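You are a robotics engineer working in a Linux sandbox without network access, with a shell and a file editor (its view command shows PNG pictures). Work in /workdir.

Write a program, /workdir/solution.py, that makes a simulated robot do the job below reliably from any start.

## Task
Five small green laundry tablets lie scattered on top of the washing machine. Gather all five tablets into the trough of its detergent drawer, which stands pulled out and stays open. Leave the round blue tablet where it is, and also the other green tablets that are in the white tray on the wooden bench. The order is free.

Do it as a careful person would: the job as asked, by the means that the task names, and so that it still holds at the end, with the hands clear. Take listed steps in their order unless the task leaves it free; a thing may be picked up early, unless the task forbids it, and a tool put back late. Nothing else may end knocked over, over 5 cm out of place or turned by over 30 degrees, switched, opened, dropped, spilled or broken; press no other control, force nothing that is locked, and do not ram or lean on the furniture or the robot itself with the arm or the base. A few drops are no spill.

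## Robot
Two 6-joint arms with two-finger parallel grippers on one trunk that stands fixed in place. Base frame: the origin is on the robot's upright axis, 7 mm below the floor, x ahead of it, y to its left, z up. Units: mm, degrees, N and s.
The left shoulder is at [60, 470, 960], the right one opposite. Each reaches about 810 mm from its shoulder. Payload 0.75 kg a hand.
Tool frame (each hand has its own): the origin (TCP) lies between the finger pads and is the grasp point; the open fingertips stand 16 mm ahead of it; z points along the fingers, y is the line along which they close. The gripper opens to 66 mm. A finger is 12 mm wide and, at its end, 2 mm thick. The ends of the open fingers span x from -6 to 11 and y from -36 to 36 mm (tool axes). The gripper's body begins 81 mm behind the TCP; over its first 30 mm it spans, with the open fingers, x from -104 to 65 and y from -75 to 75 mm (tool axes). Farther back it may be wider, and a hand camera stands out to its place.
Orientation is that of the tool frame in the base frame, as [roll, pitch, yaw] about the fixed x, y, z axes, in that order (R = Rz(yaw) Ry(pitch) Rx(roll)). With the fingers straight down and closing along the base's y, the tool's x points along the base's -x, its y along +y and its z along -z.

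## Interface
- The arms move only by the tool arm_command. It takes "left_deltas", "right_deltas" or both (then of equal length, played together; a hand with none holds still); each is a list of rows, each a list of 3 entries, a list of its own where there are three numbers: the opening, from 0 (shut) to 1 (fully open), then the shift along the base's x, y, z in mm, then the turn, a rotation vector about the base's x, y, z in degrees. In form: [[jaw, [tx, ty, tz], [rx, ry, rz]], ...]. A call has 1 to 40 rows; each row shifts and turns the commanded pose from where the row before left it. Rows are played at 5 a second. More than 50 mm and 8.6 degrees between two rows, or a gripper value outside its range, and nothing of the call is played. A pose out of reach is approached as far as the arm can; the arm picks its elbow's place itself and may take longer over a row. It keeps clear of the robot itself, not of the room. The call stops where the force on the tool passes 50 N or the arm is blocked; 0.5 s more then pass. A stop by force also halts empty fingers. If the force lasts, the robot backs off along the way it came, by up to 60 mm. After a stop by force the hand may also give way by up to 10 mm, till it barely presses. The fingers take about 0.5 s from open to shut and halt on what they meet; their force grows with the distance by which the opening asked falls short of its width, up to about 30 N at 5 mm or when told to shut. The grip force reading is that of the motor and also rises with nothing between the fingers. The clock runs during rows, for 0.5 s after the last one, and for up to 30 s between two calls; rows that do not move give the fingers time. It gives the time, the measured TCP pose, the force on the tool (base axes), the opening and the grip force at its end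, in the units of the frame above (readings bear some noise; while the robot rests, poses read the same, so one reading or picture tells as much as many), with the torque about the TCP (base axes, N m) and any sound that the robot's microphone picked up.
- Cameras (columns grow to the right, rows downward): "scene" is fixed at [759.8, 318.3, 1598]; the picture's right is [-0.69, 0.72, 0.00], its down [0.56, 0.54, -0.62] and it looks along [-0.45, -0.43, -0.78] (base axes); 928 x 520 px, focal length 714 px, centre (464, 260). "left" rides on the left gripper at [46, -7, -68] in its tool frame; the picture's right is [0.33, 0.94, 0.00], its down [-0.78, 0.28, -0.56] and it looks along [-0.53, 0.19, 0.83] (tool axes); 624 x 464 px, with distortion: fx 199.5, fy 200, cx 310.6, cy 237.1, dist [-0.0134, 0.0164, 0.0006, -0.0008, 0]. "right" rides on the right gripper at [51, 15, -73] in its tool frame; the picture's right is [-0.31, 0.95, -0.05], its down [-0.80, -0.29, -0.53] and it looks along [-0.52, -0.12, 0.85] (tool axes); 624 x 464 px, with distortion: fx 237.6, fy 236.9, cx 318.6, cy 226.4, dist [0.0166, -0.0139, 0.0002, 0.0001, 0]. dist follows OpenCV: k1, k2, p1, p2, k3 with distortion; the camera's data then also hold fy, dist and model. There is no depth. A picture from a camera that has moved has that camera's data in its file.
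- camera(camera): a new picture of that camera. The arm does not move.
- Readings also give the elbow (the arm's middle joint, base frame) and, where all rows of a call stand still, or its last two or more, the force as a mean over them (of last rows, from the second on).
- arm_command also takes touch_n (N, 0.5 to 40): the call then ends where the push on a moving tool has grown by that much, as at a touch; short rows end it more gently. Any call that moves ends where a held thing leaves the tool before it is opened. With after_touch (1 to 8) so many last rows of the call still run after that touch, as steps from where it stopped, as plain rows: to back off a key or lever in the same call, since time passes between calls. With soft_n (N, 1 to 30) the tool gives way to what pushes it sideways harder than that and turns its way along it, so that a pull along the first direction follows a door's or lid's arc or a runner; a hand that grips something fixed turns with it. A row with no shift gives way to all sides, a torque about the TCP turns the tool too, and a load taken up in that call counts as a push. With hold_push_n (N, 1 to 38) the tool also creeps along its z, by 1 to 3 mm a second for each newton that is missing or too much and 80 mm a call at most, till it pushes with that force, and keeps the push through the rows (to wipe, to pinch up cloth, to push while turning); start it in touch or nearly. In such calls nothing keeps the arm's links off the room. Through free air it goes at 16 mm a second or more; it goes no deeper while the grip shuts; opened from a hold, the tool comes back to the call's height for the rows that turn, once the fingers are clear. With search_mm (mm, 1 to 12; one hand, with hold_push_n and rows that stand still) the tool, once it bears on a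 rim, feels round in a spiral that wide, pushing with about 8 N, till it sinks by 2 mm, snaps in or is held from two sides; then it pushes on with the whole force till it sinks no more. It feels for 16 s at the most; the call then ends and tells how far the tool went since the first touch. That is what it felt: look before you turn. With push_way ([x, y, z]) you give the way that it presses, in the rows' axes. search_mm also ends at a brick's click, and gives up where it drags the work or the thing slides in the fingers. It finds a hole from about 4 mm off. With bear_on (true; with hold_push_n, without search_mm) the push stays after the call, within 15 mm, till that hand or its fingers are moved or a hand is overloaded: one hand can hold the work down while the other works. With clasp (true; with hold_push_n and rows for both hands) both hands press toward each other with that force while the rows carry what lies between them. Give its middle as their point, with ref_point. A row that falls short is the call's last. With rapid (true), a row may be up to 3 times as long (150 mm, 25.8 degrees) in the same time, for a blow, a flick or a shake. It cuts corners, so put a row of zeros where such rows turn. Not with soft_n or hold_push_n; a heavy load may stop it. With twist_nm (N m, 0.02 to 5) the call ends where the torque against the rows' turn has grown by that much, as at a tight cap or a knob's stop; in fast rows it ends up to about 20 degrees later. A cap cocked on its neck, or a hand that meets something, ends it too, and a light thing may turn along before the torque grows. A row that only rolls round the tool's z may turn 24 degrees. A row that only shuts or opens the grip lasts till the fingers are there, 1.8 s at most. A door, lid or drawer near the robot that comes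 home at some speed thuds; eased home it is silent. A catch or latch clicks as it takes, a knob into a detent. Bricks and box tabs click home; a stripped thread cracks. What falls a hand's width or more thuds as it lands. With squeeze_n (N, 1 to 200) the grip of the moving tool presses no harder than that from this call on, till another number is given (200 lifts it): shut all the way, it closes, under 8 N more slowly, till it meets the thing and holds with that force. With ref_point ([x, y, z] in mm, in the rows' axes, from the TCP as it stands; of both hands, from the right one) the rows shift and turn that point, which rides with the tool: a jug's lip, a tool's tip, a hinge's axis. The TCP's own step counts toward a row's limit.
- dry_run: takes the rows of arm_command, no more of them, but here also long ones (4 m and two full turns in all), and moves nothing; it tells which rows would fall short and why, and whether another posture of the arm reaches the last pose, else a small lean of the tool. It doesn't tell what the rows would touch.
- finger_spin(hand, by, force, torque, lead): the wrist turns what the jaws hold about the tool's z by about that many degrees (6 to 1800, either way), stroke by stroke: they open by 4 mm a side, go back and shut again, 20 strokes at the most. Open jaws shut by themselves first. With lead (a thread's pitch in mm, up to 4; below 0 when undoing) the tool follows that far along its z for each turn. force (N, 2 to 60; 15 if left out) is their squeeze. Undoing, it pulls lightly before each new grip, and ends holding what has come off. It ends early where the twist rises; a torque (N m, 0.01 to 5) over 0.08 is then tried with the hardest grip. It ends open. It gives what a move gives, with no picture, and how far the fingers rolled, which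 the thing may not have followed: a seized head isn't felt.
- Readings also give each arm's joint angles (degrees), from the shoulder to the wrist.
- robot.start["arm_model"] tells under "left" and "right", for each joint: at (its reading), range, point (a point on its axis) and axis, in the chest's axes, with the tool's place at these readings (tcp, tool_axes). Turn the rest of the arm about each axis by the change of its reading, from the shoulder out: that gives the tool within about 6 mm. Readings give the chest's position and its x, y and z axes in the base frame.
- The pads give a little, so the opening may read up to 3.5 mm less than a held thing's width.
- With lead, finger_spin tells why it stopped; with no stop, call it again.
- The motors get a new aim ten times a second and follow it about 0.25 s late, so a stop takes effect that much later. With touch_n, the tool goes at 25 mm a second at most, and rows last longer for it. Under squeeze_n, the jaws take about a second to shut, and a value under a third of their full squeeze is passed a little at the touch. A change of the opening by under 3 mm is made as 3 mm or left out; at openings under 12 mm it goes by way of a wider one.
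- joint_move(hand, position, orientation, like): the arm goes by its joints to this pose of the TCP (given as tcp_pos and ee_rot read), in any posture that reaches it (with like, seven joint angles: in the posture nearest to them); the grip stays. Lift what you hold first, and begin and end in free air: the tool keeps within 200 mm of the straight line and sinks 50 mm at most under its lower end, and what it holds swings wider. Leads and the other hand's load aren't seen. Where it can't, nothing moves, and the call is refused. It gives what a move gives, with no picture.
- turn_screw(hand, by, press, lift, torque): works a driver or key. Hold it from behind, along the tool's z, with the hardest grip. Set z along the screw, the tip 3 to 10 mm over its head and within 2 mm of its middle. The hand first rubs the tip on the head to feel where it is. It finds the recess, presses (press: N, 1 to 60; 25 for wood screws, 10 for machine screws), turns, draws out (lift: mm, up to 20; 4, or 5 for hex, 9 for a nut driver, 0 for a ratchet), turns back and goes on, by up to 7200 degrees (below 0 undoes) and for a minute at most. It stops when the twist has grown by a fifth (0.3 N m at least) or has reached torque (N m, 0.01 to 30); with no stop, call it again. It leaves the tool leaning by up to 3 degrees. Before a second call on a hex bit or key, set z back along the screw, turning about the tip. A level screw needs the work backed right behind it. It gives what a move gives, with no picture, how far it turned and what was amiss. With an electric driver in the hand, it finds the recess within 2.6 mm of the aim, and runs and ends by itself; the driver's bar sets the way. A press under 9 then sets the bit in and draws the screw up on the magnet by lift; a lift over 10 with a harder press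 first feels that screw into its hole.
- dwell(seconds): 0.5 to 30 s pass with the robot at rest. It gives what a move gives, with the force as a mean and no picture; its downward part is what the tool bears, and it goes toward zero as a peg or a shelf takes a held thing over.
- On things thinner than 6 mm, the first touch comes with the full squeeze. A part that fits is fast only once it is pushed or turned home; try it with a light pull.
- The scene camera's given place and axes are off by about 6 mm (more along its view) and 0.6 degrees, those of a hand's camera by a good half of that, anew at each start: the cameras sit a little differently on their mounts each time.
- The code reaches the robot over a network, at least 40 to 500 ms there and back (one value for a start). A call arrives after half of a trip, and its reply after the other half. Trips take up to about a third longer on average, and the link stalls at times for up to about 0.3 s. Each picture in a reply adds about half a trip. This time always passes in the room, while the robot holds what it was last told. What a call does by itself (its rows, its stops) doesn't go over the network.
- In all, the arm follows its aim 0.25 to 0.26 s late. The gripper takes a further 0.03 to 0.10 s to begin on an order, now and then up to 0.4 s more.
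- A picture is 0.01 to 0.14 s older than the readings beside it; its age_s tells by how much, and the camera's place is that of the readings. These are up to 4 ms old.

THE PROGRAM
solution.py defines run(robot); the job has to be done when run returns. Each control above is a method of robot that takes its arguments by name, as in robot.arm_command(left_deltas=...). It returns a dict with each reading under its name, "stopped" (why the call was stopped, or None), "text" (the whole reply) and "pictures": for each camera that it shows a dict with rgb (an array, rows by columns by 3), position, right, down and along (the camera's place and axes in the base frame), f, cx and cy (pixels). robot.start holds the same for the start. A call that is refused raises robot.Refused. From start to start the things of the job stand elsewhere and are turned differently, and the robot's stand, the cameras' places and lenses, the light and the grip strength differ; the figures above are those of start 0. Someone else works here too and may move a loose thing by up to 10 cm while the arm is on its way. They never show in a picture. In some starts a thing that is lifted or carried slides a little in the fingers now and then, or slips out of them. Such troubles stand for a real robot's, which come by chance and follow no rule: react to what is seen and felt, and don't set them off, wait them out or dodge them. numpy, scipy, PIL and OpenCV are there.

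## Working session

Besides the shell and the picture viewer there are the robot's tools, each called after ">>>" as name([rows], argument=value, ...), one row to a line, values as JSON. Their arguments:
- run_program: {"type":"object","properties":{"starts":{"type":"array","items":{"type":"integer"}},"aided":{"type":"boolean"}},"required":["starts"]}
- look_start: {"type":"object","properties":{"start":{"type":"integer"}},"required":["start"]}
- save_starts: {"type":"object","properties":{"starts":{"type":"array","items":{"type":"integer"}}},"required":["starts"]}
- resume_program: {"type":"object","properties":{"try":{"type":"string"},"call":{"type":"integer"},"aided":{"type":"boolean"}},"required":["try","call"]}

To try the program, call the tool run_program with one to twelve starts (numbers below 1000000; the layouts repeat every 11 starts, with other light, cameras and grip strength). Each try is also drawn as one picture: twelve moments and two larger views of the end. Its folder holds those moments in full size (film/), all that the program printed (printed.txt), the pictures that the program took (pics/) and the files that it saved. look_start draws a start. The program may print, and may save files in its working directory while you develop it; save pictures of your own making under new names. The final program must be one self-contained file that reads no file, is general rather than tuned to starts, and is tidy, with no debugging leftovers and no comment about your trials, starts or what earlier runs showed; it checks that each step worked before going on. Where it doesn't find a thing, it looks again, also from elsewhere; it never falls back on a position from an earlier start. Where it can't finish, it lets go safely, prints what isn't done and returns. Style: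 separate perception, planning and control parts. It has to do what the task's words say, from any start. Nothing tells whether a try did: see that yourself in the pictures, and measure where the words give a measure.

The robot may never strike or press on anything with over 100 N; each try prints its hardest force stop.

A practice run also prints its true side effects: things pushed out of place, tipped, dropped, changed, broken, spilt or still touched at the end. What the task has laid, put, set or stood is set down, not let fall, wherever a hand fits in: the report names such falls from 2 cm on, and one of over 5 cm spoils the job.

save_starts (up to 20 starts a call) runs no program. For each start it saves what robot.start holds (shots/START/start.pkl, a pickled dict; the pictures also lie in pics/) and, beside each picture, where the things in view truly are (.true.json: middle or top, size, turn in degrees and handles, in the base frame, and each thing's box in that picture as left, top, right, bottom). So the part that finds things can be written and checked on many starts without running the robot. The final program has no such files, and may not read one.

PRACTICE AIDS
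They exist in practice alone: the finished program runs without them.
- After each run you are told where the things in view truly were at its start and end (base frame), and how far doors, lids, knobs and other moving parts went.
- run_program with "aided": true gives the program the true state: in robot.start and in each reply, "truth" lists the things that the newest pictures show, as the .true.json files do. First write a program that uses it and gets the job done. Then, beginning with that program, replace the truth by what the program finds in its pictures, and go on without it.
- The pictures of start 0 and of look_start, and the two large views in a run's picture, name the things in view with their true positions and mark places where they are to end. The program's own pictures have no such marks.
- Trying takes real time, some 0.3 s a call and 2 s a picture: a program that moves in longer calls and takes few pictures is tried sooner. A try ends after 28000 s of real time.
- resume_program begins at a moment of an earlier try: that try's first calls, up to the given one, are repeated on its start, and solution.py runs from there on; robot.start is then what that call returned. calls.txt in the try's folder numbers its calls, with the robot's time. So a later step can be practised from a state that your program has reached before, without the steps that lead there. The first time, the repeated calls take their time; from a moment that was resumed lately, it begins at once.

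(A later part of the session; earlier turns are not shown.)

View /tmp/m0.png

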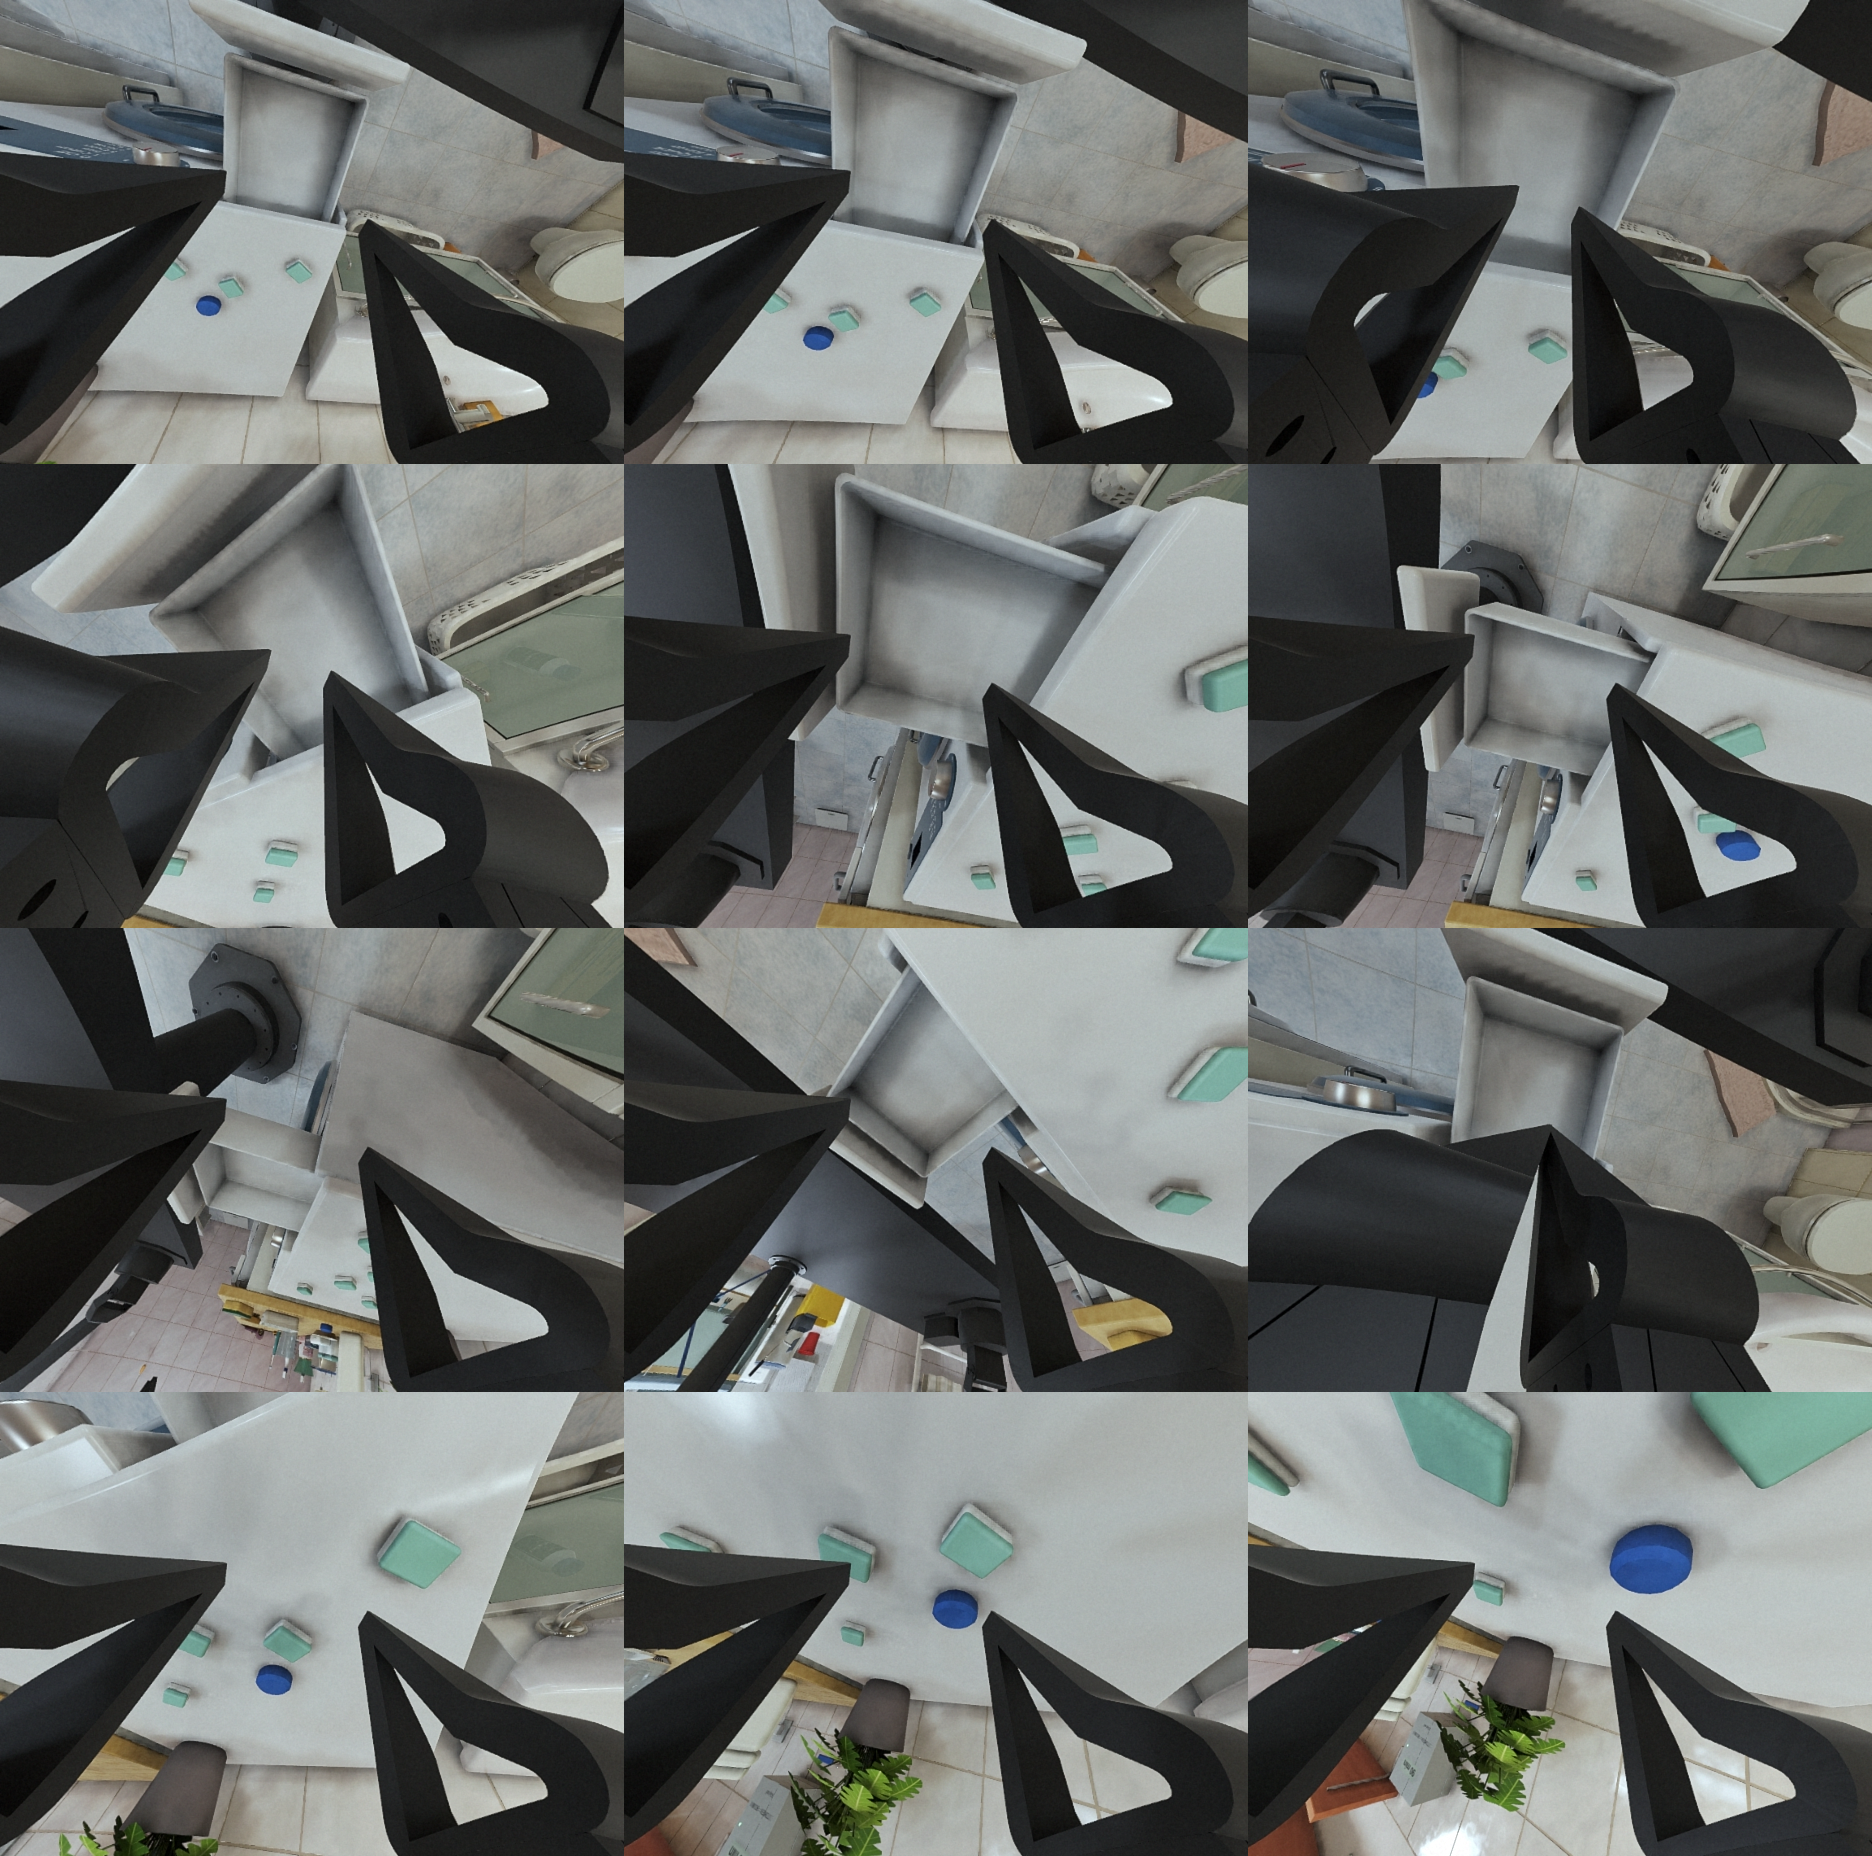

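View /tmp/m1.png

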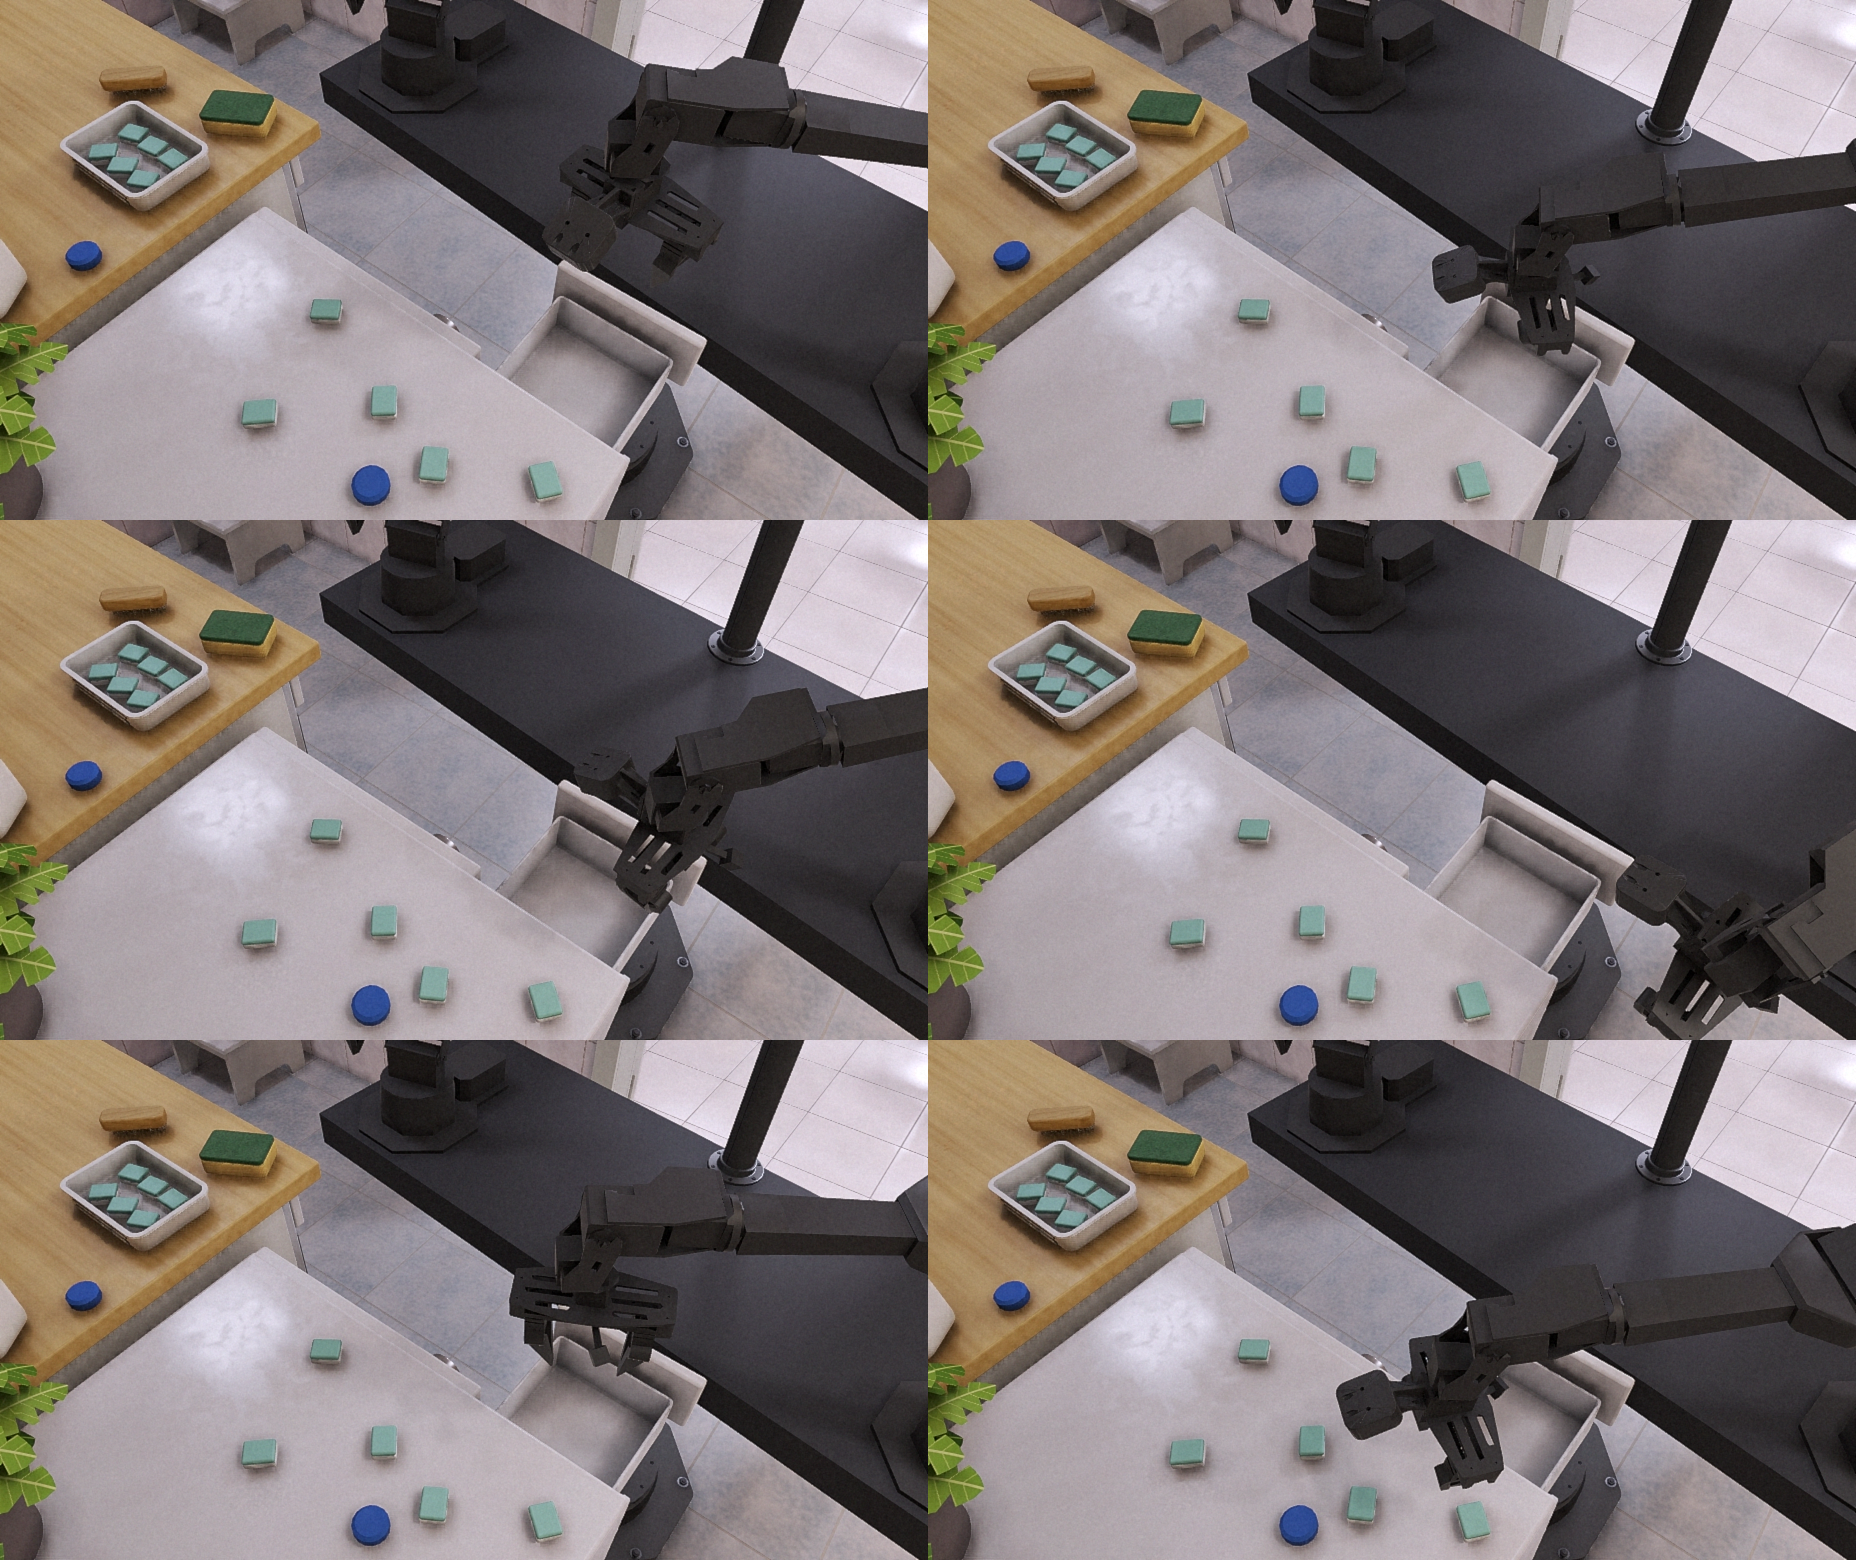

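```bash
cd /workdir; mkdir -p dev; cat > dev/kin0.py <<'E'
import numpy as np, pickle, time, os
from scipy.spatial.transform import Rotation as Ro
np.set_printoptions(precision=2,suppress=True,linewidth=200)
J6=[0,1,3,4,5,6]
def rot(e): return Ro.from_euler('xyz',e,degrees=True).as_matrix()
def rv(R): return Ro.from_matrix(R).as_rotvec(degrees=True)
def ex(w): return Ro.from_rotvec(w,degrees=True).as_matrix()
def tool(az,tilt):
    return ex([0,0,az])@ex([0,-tilt,0])@np.diag([-1.,1,-1])
class Kin:
    def __init__(s,start,h):
        m=start['arm_model'][h]; c=np.array(start['chest position'])
        s.at=np.array(m['at'])[J6]; s.pt=np.array(m['point'])[J6]+c; s.ax=np.array(m['axis'])[J6]; s.ax/=np.linalg.norm(s.ax,axis=1)[:,None]
        s.p=np.array(m['tcp'])+c; s.R=Ro.from_matrix(np.array(m['tool_axes']).T).as_matrix()
    def fk(s,q,jac=False):
        R=np.eye(3);t=np.zeros(3);A=[];P=[]
        for a,p,d in zip(s.ax,s.pt,q-s.at):
            A.append(R@a);P.append(R@p+t)
            E=ex(a*d); t=t+R@(p-E@p); R=R@E
        p=R@s.p+t
        if jac: return p,R@s.R,np.vstack([np.cross(A,p-np.array(P)).T*np.pi/180,np.array(A).T])
        return p,R@s.R
    def ik(s,p,R,q):
        q=np.array(q,float)
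        for _ in range(50):
            a,B,J=s.fk(q,True); e=np.r_[p-a,rv(R@B.T)]
            if abs(e).max()<1e-3: break
            d=np.linalg.solve(J.T@J+1e-4*np.eye(6),J.T@e); q+=d*min(1,15/abs(d).max())
        return q
E
cat dev/kin0.py > solution.py; cat >> solution.py <<'E'
def run(robot):
    s=robot.start; log=[]
    rng=np.random.default_rng(1)
    for h,sg in (('right',-1),('left',1)):
        K=Kin(s,h)
        cmd=[np.array(s[h+'_tcp_pos']),rot(s[h+'_ee_rot'])]
        def rec(tag,r):
            log.append((h,tag,cmd[0].copy(),cmd[1].copy(),{k:v for k,v in r.items() if k!='pictures'}))
        def go(tag,p,R,jaw=1,step=30,**kw):
            d=np.array(p)-cmd[0]; w=rv(R@cmd[1].T)
            n=int(max(1,np.ceil(np.linalg.norm(d)/step),np.ceil(np.linalg.norm(w)/7)))
            r=robot.arm_command(**{h+'_deltas':[[jaw,(d/n).tolist(),(w/n).tolist()]]*n},**kw)
            cmd[:]=[np.array(p,float),R]; rec(tag,r); return r
        go('zero',*cmd)
        P=np.array([480,sg*120,1050.]);R=tool(-sg*30,20)
        go('first',P,R)
        for k in range(4): go('pre',P+rng.uniform(-40,40,3),R@ex(rng.uniform(-8,8,3)))
        r=robot.joint_move(hand=h,position=P.tolist(),orientation=Ro.from_matrix(R).as_euler('xyz',degrees=True).tolist()); cmd[:]=[P,R]; rec('jm',r)
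        q=K.ik(P,R,np.array(r[h+'_joint angles'])[J6])
        for sgn,n in((1,8),(-1,14),(1,14)):
            for k in range(n):
                q=q+sgn*0.4*np.array([1,1,-1,1,1,1]); go('step',*K.fk(q),step=5)
        rec('dwell',robot.dwell(seconds=3))
        for k in range(16): go('rand',P+rng.uniform(-50,40,3),R@ex(rng.uniform(-8,8,3)),step=[30,8][k%2])
        for k in range(6): go('touch',P+rng.uniform(-30,30,3),R,step=5,touch_n=[8,4,2][k//2]); print(log[-1][-1]['stopped'])
        for k in range(10): go('near',np.array([300,sg*250,1050.])+rng.uniform(-50,40,3),tool(-sg*40,0)@ex(rng.uniform(-8,8,3)),step=[30,8][k%2])
        go('park',[250,sg*450,1100],tool(0,0))
    s=dict(s);s.pop('pictures')
    pickle.dump((s,log),open('log.pkl','wb'))
E
cat > dev/fr.py <<'E'
from kin0 import *
import sys
s,log=pickle.load(open(sys.argv[1]+'/log.pkl','rb'))
np.set_printoptions(formatter={'float':lambda x:f'{x:5.2f}'})
for h,tag,p,R,r in log:
    if h!=sys.argv[2]: continue
    K=Kin(s,h); q0=np.array(r[h+'_joint angles'])[J6]
    q=K.ik(r[h+'_tcp_pos'],rot(r[h+'_ee_rot']),q0); qc=K.ik(p,R,q)
    J=K.fk(q,True)[2]; tau=J[:3].T@np.array(r[h+'_wrist_force'])*180/np.pi/1000+J[3:].T@r[h+'_torque']
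    print(tag[:4],qc-q,tau,(r['stopped'] or '')[:10])
E
```

```text
(no output)
```

>>> run_program(starts=[0,1,4])

```text
start 0: the program ran to its end; ended at 201 s after 154 calls; force stops 0; side effects: none; picture: runs/003_start0/film.png
truly, at the start (base frame, mm): laundry tablet middle [485.0, 171.0, 877.0], turned 57.0 degrees; inside of the detergent drawer top [319.0, 103.0, 770.0], turned -83.0 degrees; laundry tablet middle [553.0, 75.0, 877.0], turned 39.0 degrees; laundry tablet middle [541.0, -18.0, 877.0], turned 46.0 degrees; laundry tablet middle [507.0, -163.0, 877.0], turned 132.0 degrees; laundry tablet middle [646.0, -106.0, 877.0], turned -40.0 degrees; detergent drawer middle [315.0, 103.0, 799.0], slid to 178.1 (shut 0.0, open 200.0); washing machine programme dial middle [399.0, -71.0, 810.0], turned to 0.0 degrees (shut 0.0, open 250.0); cistern tablet middle [614.0, 44.0, 878.0], turned -83.0 degrees; sponge middle [388.0, -504.0, 923.0]
truly, at the end (base frame, mm): laundry tablet middle [485.0, 171.0, 877.0], turned 57.0 degrees; inside of the detergent drawer top [319.0, 103.0, 770.0], turned -83.0 degrees; laundry tablet middle [553.0, 75.0, 877.0], turned 39.0 degrees; laundry tablet middle [541.0, -18.0, 877.0], turned 46.0 degrees; laundry tablet middle [507.0, -163.0, 877.0], turned 132.0 degrees; laundry tablet middle [646.0, -106.0, 877.0], turned -40.0 degrees; sponge middle [388.0, -504.0, 923.0]; laundry tablet middle [509.0, -485.0, 919.0], turned -83.0 degrees; laundry tablet middle [514.0, -529.0, 919.0], turned -74.0 degrees; nail brush middle [456.0, -680.0, 924.0], turned -39.0 degrees; laundry tablet middle [519.0, -574.0, 919.0], turned -65.0 degrees; dryer water tank middle [484.0, -553.0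, 812.0], turned -83.0 degrees; pod tray middle [539.0, -526.0, 924.0], turned -83.0 degrees; laundry tablet middle [558.0, -479.0, 919.0], turned -56.0 degrees; laundry tablet middle [563.0, -524.0, 919.0], turned -47.0 degrees; laundry tablet middle [569.0, -568.0, 919.0], turned -38.0 degrees
truly, parts that move: detergent drawer slides from 0 (shut) to 200 (open) mm: 178.1 at the start, 178.1 to 178.1 on the way, 178.1 at the end; washing machine programme dial turns from 0 (shut) to 250 (open) degrees: 0 at the start, 0 to 0 on the way, 0 at the end; soap dispenser battery cover turns from 0 (shut) to 115 (open) degrees: -0 at the start, -0 to -0 on the way, -0 at the end
stopped in row 5 (right hand): the force on the tool changed by as much as was asked; the commanded pose now lies on the row's line, as far along as the tool got
stopped in row 3 (right hand): the force on the tool changed by as much as was asked; the commanded pose now lies on the row's line, as far along as the tool got
stopped in row 2 (right hand): the force on the tool changed by as much as was asked; the commanded pose now lies on the row's line, as far along as the tool got
stopped in row 3 (right hand): the force on the tool changed by as much as was asked; the commanded pose now lies on the row's line, as far along as the tool got
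stopped in row 2 (right hand): the force on the tool changed by as much as was asked; the commanded pose now lies on the row's line, as far along as the tool got
stopped in row 3 (right hand): the force on the tool changed by as much as was asked; the commanded pose now lies on the row's line, as far along as the tool got
None
None
stopped in row 2 (left hand): the force on the tool changed by as much as was asked; the commanded pose now lies on the row's line, as far along as the tool got
stopped in row 4 (left hand): the force on the tool changed by as much as was asked; the commanded pose now lies on the row's line, as far along as the tool got
stopped in row 2 (left hand): the force on the tool changed by as much as was asked; the commanded pose now lies on the row's line, as far along as the tool got
stopped in row 3 (left hand): the force on the tool changed by as much as was asked; the commanded pose now lies on the row's line, as far along as the tool got

start 1: the program ran to its end; ended at 206 s after 154 calls; force stops 0; side effects: none; picture: runs/003_start1/film.png
truly, at the start (base frame, mm): laundry tablet middle [485.0, 150.0, 877.0], turned -45.0 degrees; inside of the detergent drawer top [328.0, 94.0, 770.0], turned -95.0 degrees; laundry tablet middle [529.0, 51.0, 877.0], turned -58.0 degrees; laundry tablet middle [493.0, -59.0, 877.0], turned 171.0 degrees; laundry tablet middle [506.0, -197.0, 877.0], turned -82.0 degrees; laundry tablet middle [614.0, -133.0, 877.0], turned 54.0 degrees; washing machine programme dial middle [388.0, -94.0, 809.0], turned to 0.0 degrees (shut 0.0, open 250.0); washing machine start button middle [371.0, -368.0, 796.0], slid to -0.0 (shut 0.0, open 3.0); detergent drawer middle [324.0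, 95.0, 798.0], slid to 195.7 (shut 0.0, open 200.0); laundry tablet middle [409.0, -521.0, 919.0], turned -95.0 degrees; sponge middle [280.0, -549.0, 923.0]; cistern tablet middle [632.0, 82.0, 877.0], turned -95.0 degrees; laundry tablet middle [405.0, -566.0, 919.0], turned -86.0 degrees
truly, at the end (base frame, mm): laundry tablet middle [485.0, 150.0, 877.0], turned -45.0 degrees; inside of the detergent drawer top [328.0, 94.0, 770.0], turned -95.0 degrees; laundry tablet middle [529.0, 51.0, 877.0], turned -58.0 degrees; laundry tablet middle [493.0, -59.0, 877.0], turned 171.0 degrees; laundry tablet middle [506.0, -197.0, 877.0], turned -82.0 degrees; laundry tablet middle [614.0, -133.0, 877.0], turned 54.0 degrees; sponge middle [280.0, -549.0, 923.0]; laundry tablet middle [409.0, -521.0, 919.0], turned -95.0 degrees; laundry tablet middle [405.0, -566.0, 919.0], turned -86.0 degrees; laundry tablet middle [401.0, -611.0, 919.0], turned -77.0 degrees; pod tray middle [430.0, -568.0, 924.0], turned -95.0 degrees; laundry tablet middle [459.0, -526.0, 919.0], turned -68.0 degrees; laundry tablet middle [455.0, -571.0, 919.0], turned -59.0 degrees; nail brush middle [302.0, -715.0, 923.0], turned -22.0 degrees; dryer water tank middle [371.0, -583.0, 811.0], turned -95.0 degrees; laundry tablet middle [451.0, -616.0, 919.0], turned -50.0 degrees
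truly, parts that move: washing machine programme dial turns from 0 (shut) to 250 (open) degrees: 0 at the start, 0 to 0 on the way, 0 at the end; washing machine start button slides from 0 (shut) to 3 (open) mm: -0 at the start, -0 to -0 on the way, -0 at the end; detergent drawer slides from 0 (shut) to 200 (open) mm: 195.7 at the start, 195.7 to 195.7 on the way, 195.7 at the end
stopped in row 4 (right hand): the force on the tool changed by as much as was asked; the commanded pose now lies on the row's line, as far along as the tool got
stopped in row 3 (right hand): the force on the tool changed by as much as was asked; the commanded pose now lies on the row's line, as far along as the tool got
stopped in row 3 (right hand): the force on the tool changed by as much as was asked; the commanded pose now lies on the row's line, as far along as the tool got
stopped in row 3 (right hand): the force on the tool changed by as much as was asked; the commanded pose now lies on the row's line, as far along as the tool got
stopped in row 2 (right hand): the force on the tool changed by as much as was asked; the commanded pose now lies on the row's line, as far along as the tool got
stopped in row 2 (right hand): the force on the tool changed by as much as was asked; the commanded pose now lies on the row's line, as far along as the tool got
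None
None
stopped in row 2 (left hand): the force on the tool changed by as much as was asked; the commanded pose now lies on the row's line, as far along as the tool got
stopped in row 2 (left hand): the force on the tool changed by as much as was asked; the commanded pose now lies on the row's line, as far along as the tool got
stopped in row 3 (left hand): the force on the tool changed by as much as was asked; the commanded pose now lies on the row's line, as far along as the tool got
stopped in row 2 (left hand): the force on the tool changed by as much as was asked; the commanded pose now lies on the row's line, as far along as the tool got

start 4: the program ran to its end; ended at 203 s after 154 calls; force stops 0; side effects: none; picture: runs/003_start4/film.png
truly, at the start (base frame, mm): laundry tablet middle [565.0, 65.0, 876.0], turned -158.0 degrees; inside of the detergent drawer top [341.0, 160.0, 769.0], turned -92.0 degrees; laundry tablet middle [610.0, -59.0, 876.0], turned 151.0 degrees; laundry tablet middle [608.0, -173.0, 876.0], turned -35.0 degrees; laundry tablet middle [608.0, -118.0, 876.0], turned 16.0 degrees; laundry tablet middle [497.0, -78.0, 876.0], turned -127.0 degrees; washing machine programme dial middle [401.0, -24.0, 808.0], turned to 0.0 degrees (shut 0.0, open 250.0); washing machine start button middle [398.0, -299.0, 795.0], slid to -0.0 (shut 0.0, open 3.0); laundry tablet middle [445.0, -450.0, 918.0], turned -92.0 degrees; laundry tablet middle [495.0, -452.0, 918.0], turned -65.0 degrees; laundry tablet middle [443.0, -495.0, 918.0], turned -83.0 degrees; sponge middle [338.0, -521.0, 921.0]; pod tray middle [468.0, -496.0, 923.0], turned -92.0 degrees; laundry tablet middle [493.0, -497.0, 918.0], turned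 -56.0 degrees; cistern tablet middle [631.0, 33.0, 876.0], turned -92.0 degrees; detergent drawer middle [336.0, 161.0, 797.0], slid to 187.0 (shut 0.0, open 200.0)
truly, at the end (base frame, mm): laundry tablet middle [565.0, 65.0, 876.0], turned -158.0 degrees; inside of the detergent drawer top [341.0, 160.0, 769.0], turned -92.0 degrees; laundry tablet middle [610.0, -59.0, 876.0], turned 151.0 degrees; laundry tablet middle [608.0, -173.0, 876.0], turned -35.0 degrees; laundry tablet middle [608.0, -118.0, 876.0], turned 16.0 degrees; laundry tablet middle [497.0, -78.0, 876.0], turned -127.0 degrees; sponge middle [338.0, -521.0, 921.0]; nail brush middle [314.0, -675.0, 922.0], turned -39.0 degrees; laundry tablet middle [443.0, -495.0, 918.0], turned -83.0 degrees; laundry tablet middle [441.0, -540.0, 918.0], turned -74.0 degrees; laundry tablet middle [445.0, -450.0, 918.0], turned -92.0 degrees; pod tray middle [468.0, -496.0, 923.0], turned -92.0 degrees; dryer water tank middle [410.0, -513.0, 810.0], turned -92.0 degrees; laundry tablet middle [493.0, -497.0, 918.0], turned -56.0 degrees; laundry tablet middle [491.0, -542.0, 918.0], turned -47.0 degrees; laundry tablet middle [495.0, -452.0, 918.0], turned -65.0 degrees
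truly, parts that move: washing machine programme dial turns from 0 (shut) to 250 (open) degrees: 0 at the start, 0 to 0 on the way, 0 at the end; washing machine start button slides from 0 (shut) to 3 (open) mm: -0 at the start, -0 to -0 on the way, -0 at the end; detergent drawer slides from 0 (shut) to 200 (open) mm: 187 at the start, 187 to 187 on the way, 187 at the end
stopped in row 4 (right hand): the force on the tool changed by as much as was asked; the commanded pose now lies on the row's line, as far along as the tool got
stopped in row 3 (right hand): the force on the tool changed by as much as was asked; the commanded pose now lies on the row's line, as far along as the tool got
stopped in row 2 (right hand): the force on the tool changed by as much as was asked; the commanded pose now lies on the row's line, as far along as the tool got
stopped in row 3 (right hand): the force on the tool changed by as much as was asked; the commanded pose now lies on the row's line, as far along as the tool got
stopped in row 2 (right hand): the force on the tool changed by as much as was asked; the commanded pose now lies on the row's line, as far along as the tool got
stopped in row 2 (right hand): the force on the tool changed by as much as was asked; the commanded pose now lies on the row's line, as far along as the tool got
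None
None
stopped in row 3 (left hand): the force on the tool changed by as much as was asked; the commanded pose now lies on the row's line, as far along as the tool got
stopped in row 4 (left hand): the force on the tool changed by as much as was asked; the commanded pose now lies on the row's line, as far along as the tool got
stopped in row 3 (left hand): the force on the tool changed by as much as was asked; the commanded pose now lies on the row's line, as far along as the tool got
stopped in row 3 (left hand): the force on the tool changed by as much as was asked; the commanded pose now lies on the row's line, as far along as the tool got
```

```bash
cd /workdir/dev; python3 fr.py ../runs/003_start0 right | head -70
```

```text
zero [ 0.02  0.02 -0.03 -0.14  0.04 -0.01] [-0.06  0.35  1.17 -0.11  0.50  0.05] 
firs [ 0.33  0.10 -0.25 -1.00 -0.58  0.53] [ 0.17  2.13  6.12  0.13  4.77  0.02] 
pre [ 0.62  0.75 -1.31 -1.36  0.10  0.83] [-1.18  2.24  6.21  0.22  4.87 -0.00] 
pre [ 0.12  0.47 -0.96 -0.37  0.29  0.12] [ 0.66  3.07  6.46 -0.12  5.08 -0.01] 
pre [ 0.49 -2.29  0.78 -1.62 -0.65  1.10] [ 0.52 -0.35 -5.81  0.05 -4.55  0.01] 
pre [-0.03 -2.00 -0.51 -0.42  0.35  0.70] [ 0.10  3.56  1.97 -0.10 -0.16 -0.09] 
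jm [ 0.20 -0.01 -1.16 -0.30  0.31 -0.19] [-0.28  2.25  5.96  0.16  4.17  0.06] 
step [ 0.16 -0.30 -0.68 -0.05 -0.05  0.02] [-0.11  2.51  6.66  0.02  4.72 -0.04] 
step [ 0.21 -0.57 -0.21  0.06 -0.41  0.07] [-0.75  2.33  6.16 -0.26  4.41 -0.06] 
step [ 0.10 -0.22 -0.48  0.25 -0.13 -0.16] [-0.36  0.12  2.59 -0.19  2.46 -0.05] 
step [ 0.05 -0.23 -0.68  0.26  0.05  0.25] [-0.54  1.48  4.71 -0.18  3.60 -0.05] 
step [ 0.13 -0.19 -0.81  0.08  0.07  0.25] [-0.37  1.69  5.23 -0.19  3.98 -0.07] 
step [ 0.21 -0.22 -0.70  0.18 -0.04  0.30] [-0.70  2.95  6.76 -0.30  4.66 -0.08] 
step [ 0.18 -0.26 -0.79  0.29 -0.03  0.21] [-0.43  2.75  6.67 -0.16  4.69 -0.04] 
step [ 0.12 -0.59 -0.17  0.32 -0.42  0.03] [-0.09  3.01  6.71 -0.07  4.66 -0.06] 
step [-0.11 -1.02  0.14 -0.12 -0.39 -0.29] [ 0.76 -2.88 -3.87  0.20 -2.02  0.00] 
step [-0.12 -1.43  0.02 -0.18 -0.37 -0.19] [ 0.29 -0.79 -2.04  0.18 -1.44  0.05] 
step [-0.12 -1.79  0.03 -0.40 -0.38 -0.15] [ 0.43 -2.29 -5.18  0.15 -3.55  0.03] 
step [-0.05 -2.23  0.27 -0.43 -0.48  0.02] [ 0.15 -1.81 -5.57  0.07 -4.11  0.05] 
step [-0.07 -2.60 -0.34 -0.59  0.03  0.10] [ 0.98 -1.33 -6.57  0.38 -5.24  0.06] 
step [-0.24 -2.91 -0.06 -0.16 -0.32 -0.07] [ 0.49  2.25 -1.39  0.31 -2.58  0.06] 
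step [-0.04 -2.96  0.17 -0.45 -0.42  0.19] [ 0.24 -0.34 -5.05  0.03 -4.40  0.04] 
step [-0.21 -2.83  0.04 -0.12 -0.15 -0.25] [ 0.24 -0.69 -5.60  0.05 -4.70  0.03] 
step [-0.06 -2.99  0.34 -0.47 -0.48 -0.04] [ 0.66 -1.25 -6.51  0.19 -5.19  0.04] 
step [-0.07 -2.67 -0.15 -0.30 -0.10 -0.03] [ 0.30 -0.31 -5.03  0.11 -4.40  0.07] 
step [-0.14 -2.99  0.37 -0.25 -0.56  0.07] [ 0.76 -0.85 -5.67  0.21 -4.70  0.02] 
step [-0.12 -2.81  0.03 -0.21 -0.14  0.10] [ 0.58 -1.16 -6.41  0.06 -5.05  0.01] 
step [-0.24 -2.80  0.17 -0.04 -0.47 -0.17] [ 1.37 -1.25 -5.96  0.32 -4.62 -0.02] 
step [-0.25 -2.58 -0.26 -0.09  0.13 -0.18] [ 0.71 -1.33 -6.65  0.07 -5.14  0.03] 
step [ 0.13 -2.21 -0.66  0.17  0.27  0.25] [-0.42  2.23  0.74 -0.13 -0.56 -0.03] 
step [ 0.08 -1.78 -0.73  0.14  0.25  0.20] [-0.78  3.04  3.78 -0.21  1.81 -0.05] 
step [ 0.20 -1.35 -0.60  0.06  0.05  0.33] [-0.90  3.33  4.88 -0.17  2.64 -0.01] 
step [ 0.06 -1.00 -0.46  0.18 -0.22  0.05] [-0.43  3.33  5.66 -0.08  3.33 -0.06] 
step [ 0.14 -0.64 -0.73  0.24  0.14  0.05] [-0.23  2.39  4.67 -0.03  3.04 -0.06] 
step [ 0.09 -0.16 -0.78  0.31  0.17  0.05] [-0.63  1.17  4.46 -0.20  3.49 -0.04] 
step [ 0.11 -0.14 -0.90  0.18  0.17  0.01] [-0.84  1.77  5.05 -0.28  3.70 -0.05] 
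step [ 0.17 -0.37 -0.62  0.21 -0.02 -0.01] [-0.82  2.59  6.28 -0.22  4.35 -0.05] 
step [ 0.18 -0.37 -0.58  0.20 -0.19  0.10] [-0.69  2.59  6.59 -0.17  4.64  0.03] 
step [ 0.16 -0.05 -0.90  0.16  0.32  0.09] [-0.53  1.42  4.62 -0.25  3.50 -0.08] 
step [ 0.19 -0.36 -0.76  0.10 -0.02  0.01] [-0.39  2.76  6.69 -0.16  4.66 -0.04] 
step [ 0.23 -0.21 -0.85  0.04  0.04  0.05] [-0.78  2.72  6.47 -0.18  4.55  0.01] 
step [ 0.15 -0.23 -0.94  0.21  0.22 -0.09] [-0.21  2.51  6.32 -0.14  4.67 -0.08] 
step [ 0.16 -0.36 -0.64  0.19 -0.06  0.28] [-0.37  2.79  6.79 -0.20  4.82 -0.05] 
dwel [ 0.15 -0.38 -0.61  0.19 -0.07  0.27] [-0.12  3.08  6.90 -0.11  4.81 -0.07] 
rand [-0.17 -0.31 -0.74 -0.05 -0.60  0.10] [ 0.40  2.50  6.39  0.16  5.06 -0.02] 
rand [ 0.09 -2.57 -0.06 -0.45  0.15  0.05] [ 0.32 -0.13 -4.67  0.01 -4.22  0.06] 
rand [ 0.06 -2.83  0.63  0.52 -0.61 -0.51] [-0.67 -0.24 -5.64 -0.23 -4.31 -0.01] 
rand [-0.07  0.13 -1.40 -0.43  0.27 -0.27] [ 0.28  2.73  6.39  0.31  4.32  0.05] 
rand [ 0.09 -1.91 -0.44 -0.42  0.08 -0.07] [ 0.57 -1.90 -5.59 -0.26 -3.72  0.02] 
rand [-0.31 -2.25 -1.19  0.01  0.37 -0.45] [ 0.77  2.59  0.08  0.28 -1.51  0.01] 
rand [-0.16 -2.13 -0.50 -0.01 -0.20 -0.23] [ 0.69 -0.98 -6.01 -0.09 -4.49 -0.02] 
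rand [ 0.17 -0.96 -1.40 -0.58 -0.10  0.24] [-0.78  3.31  4.26  0.32  2.31  0.02] 
rand [-0.18  1.13 -3.40  0.46  1.54 -0.12] [ 0.89  3.64  6.99 -0.06  4.92  0.03] 
rand [ 0.03  2.89 -7.21  0.00  3.53 -0.35] [-0.12  3.64  5.87  0.01  5.76  0.00] 
rand [-0.23 -2.88  0.37  0.32 -0.57 -0.20] [-0.16 -1.62 -6.48  0.08 -4.98  0.02] 
rand [ 0.09 -2.36 -0.28  0.20 -0.17  0.13] [-0.82 -0.34 -5.81 -0.16 -4.29 -0.09] 
rand [ 0.32  0.31 -1.78 -0.37  0.86  0.17] [-0.85  1.40  5.75  0.15  4.04  0.00] 
rand [-0.13  0.59 -2.50  0.06  0.87 -0.12] [ 0.33  3.23  6.85  0.04  5.85  0.03] 
rand [-0.06 -2.70 -0.07  0.24 -0.28  0.35] [-0.15 -0.86 -6.36  0.10 -4.78 -0.03] 
rand [ 0.27 -2.14 -1.51 -0.43  0.40  0.22] [-0.29  3.70  2.34  0.02  0.12  0.05] 
touc [ 5.58  4.99 -15.87 -3.33  6.73  6.18] [ 0.41 -1.83 -3.86  0.06 -2.32 -0.00] stopped in
touc [ 5.00 -2.43 -1.82 -3.23 -0.94  6.23] [-0.02  2.93  5.38 -0.08  3.05 -0.06] stopped in
touc [ 4.88 -7.32  6.03 -3.31 -4.30  6.37] [-0.05  3.48  4.69 -0.06  2.20  0.01] stopped in
touc [ 4.49 -4.14 -0.39 -3.06 -0.29  5.53] [-0.06 -2.18 -3.52 -0.09 -1.82  0.00] stopped in
touc [ 3.95 10.34 -27.14 -2.88 11.72  4.21] [ 0.27 -1.78 -4.17 -0.02 -2.60 -0.01] stopped in
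touc [ 3.92  4.94 -20.18 -2.84  9.56  4.30] [-0.73  2.56  4.15 -0.27  2.46  0.01] stopped in
near [ 5.50 -2.12 -9.58 -0.86  5.95  6.60] [ 0.31  0.25 -4.38  0.28 -2.85  0.02] 
near [ 5.06  1.29 -12.25 -0.75  7.11  4.82] [-0.26  0.95  4.98  0.10  2.36 -0.01] 
near [ 5.96 -1.14 -10.14 -1.57  5.97  6.45] [-0.00 -0.13 -4.35 -0.02 -2.53  0.04] 
near [ 6.45 -0.23 -10.98 -1.47  6.94  6.45] [-0.11 -0.02 -4.39 -0.46 -3.14 -0.05] 
```

```bash
cd /workdir/dev; python3 -c "import matplotlib; print(matplotlib.__version__)"; cat > plot.py <<'E'
import cv2,numpy as np
def panel(series,title='',w=600,h=260,line=False):
    im=np.full((h,w,3),255,np.uint8)
    X=np.concatenate([np.ravel(s[0]) for s in series]);Y=np.concatenate([np.ravel(s[1]) for s in series])
    x0,x1,y0,y1=X.min(),X.max()+1e-9,Y.min(),Y.max()+1e-9
    f=lambda x,y:(int(50+(x-x0)/(x1-x0)*(w-65)),int(h-22-(y-y0)/(y1-y0)*(h-42)))
    for t in np.linspace(0,1,5):
        y=y0+t*(y1-y0);x=x0+t*(x1-x0)
        cv2.line(im,f(x0,y),f(x1,y),(220,)*3);cv2.putText(im,f'{y:.2f}',(0,f(x0,y)[1]+4),0,.4,0)
        cv2.line(im,f(x,y0),f(x,y1),(220,)*3);cv2.putText(im,f'{x:.1f}',(f(x,y0)[0]-20,h-5),0,.4,0)
    C=[(255,0,0),(0,0,255),(0,160,0),(0,150,255),(200,0,200),(150,150,0),(0,0,0),(128,128,128)]
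    for k,s in enumerate(series):
        P=[f(*p) for p in zip(s[0],s[1])]
        for p in P: cv2.circle(im,p,2,C[k%8],-1)
        if line and P: cv2.polylines(im,[np.array(P)],False,C[k%8])
    cv2.putText(im,title,(60,14),0,.5,0)
    return im
def grid(ims,n,path):
    ims=list(ims)
    while len(ims)%n: ims.append(np.zeros_like(ims[0]))
    cv2.imwrite(path,np.vstack([np.hstack(ims[i:i+n]) for i in range(0,len(ims),n)]))
E
cat > fr.py <<'E'
from kin0 import *
from plot import *
D=[]
for st in (0,1,4):
  s,log=pickle.load(open(f'../runs/003_start{st}/log.pkl','rb'))
  for H in('right','left'):
    L=[]
    for h,tag,p,R,r in log:
        if h!=H: continue
        if tag=='touch': break
        K=Kin(s,h); q=np.array(r[h+'_joint angles'])[J6]
        qc=K.ik(p,R,q); a,B=K.fk(q)
        L.append(np.r_[np.clip(qc-q,-4,2),a-r[h+'_tcp_pos']])
    D.append(np.array(L))
grid([panel([(np.arange(len(d)),d[:,j]) for d in D],str(j),line=True) for j in range(9)],3,'/tmp/p.png')
E
python3 fr.py
```

```text
Traceback (most recent call last):
  File "<string>", line 1, in <module>
    import matplotlib; print(matplotlib.__version__)
    ^^^^^^^^^^^^^^^^^
ModuleNotFoundError: No module named 'matplotlib'
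```

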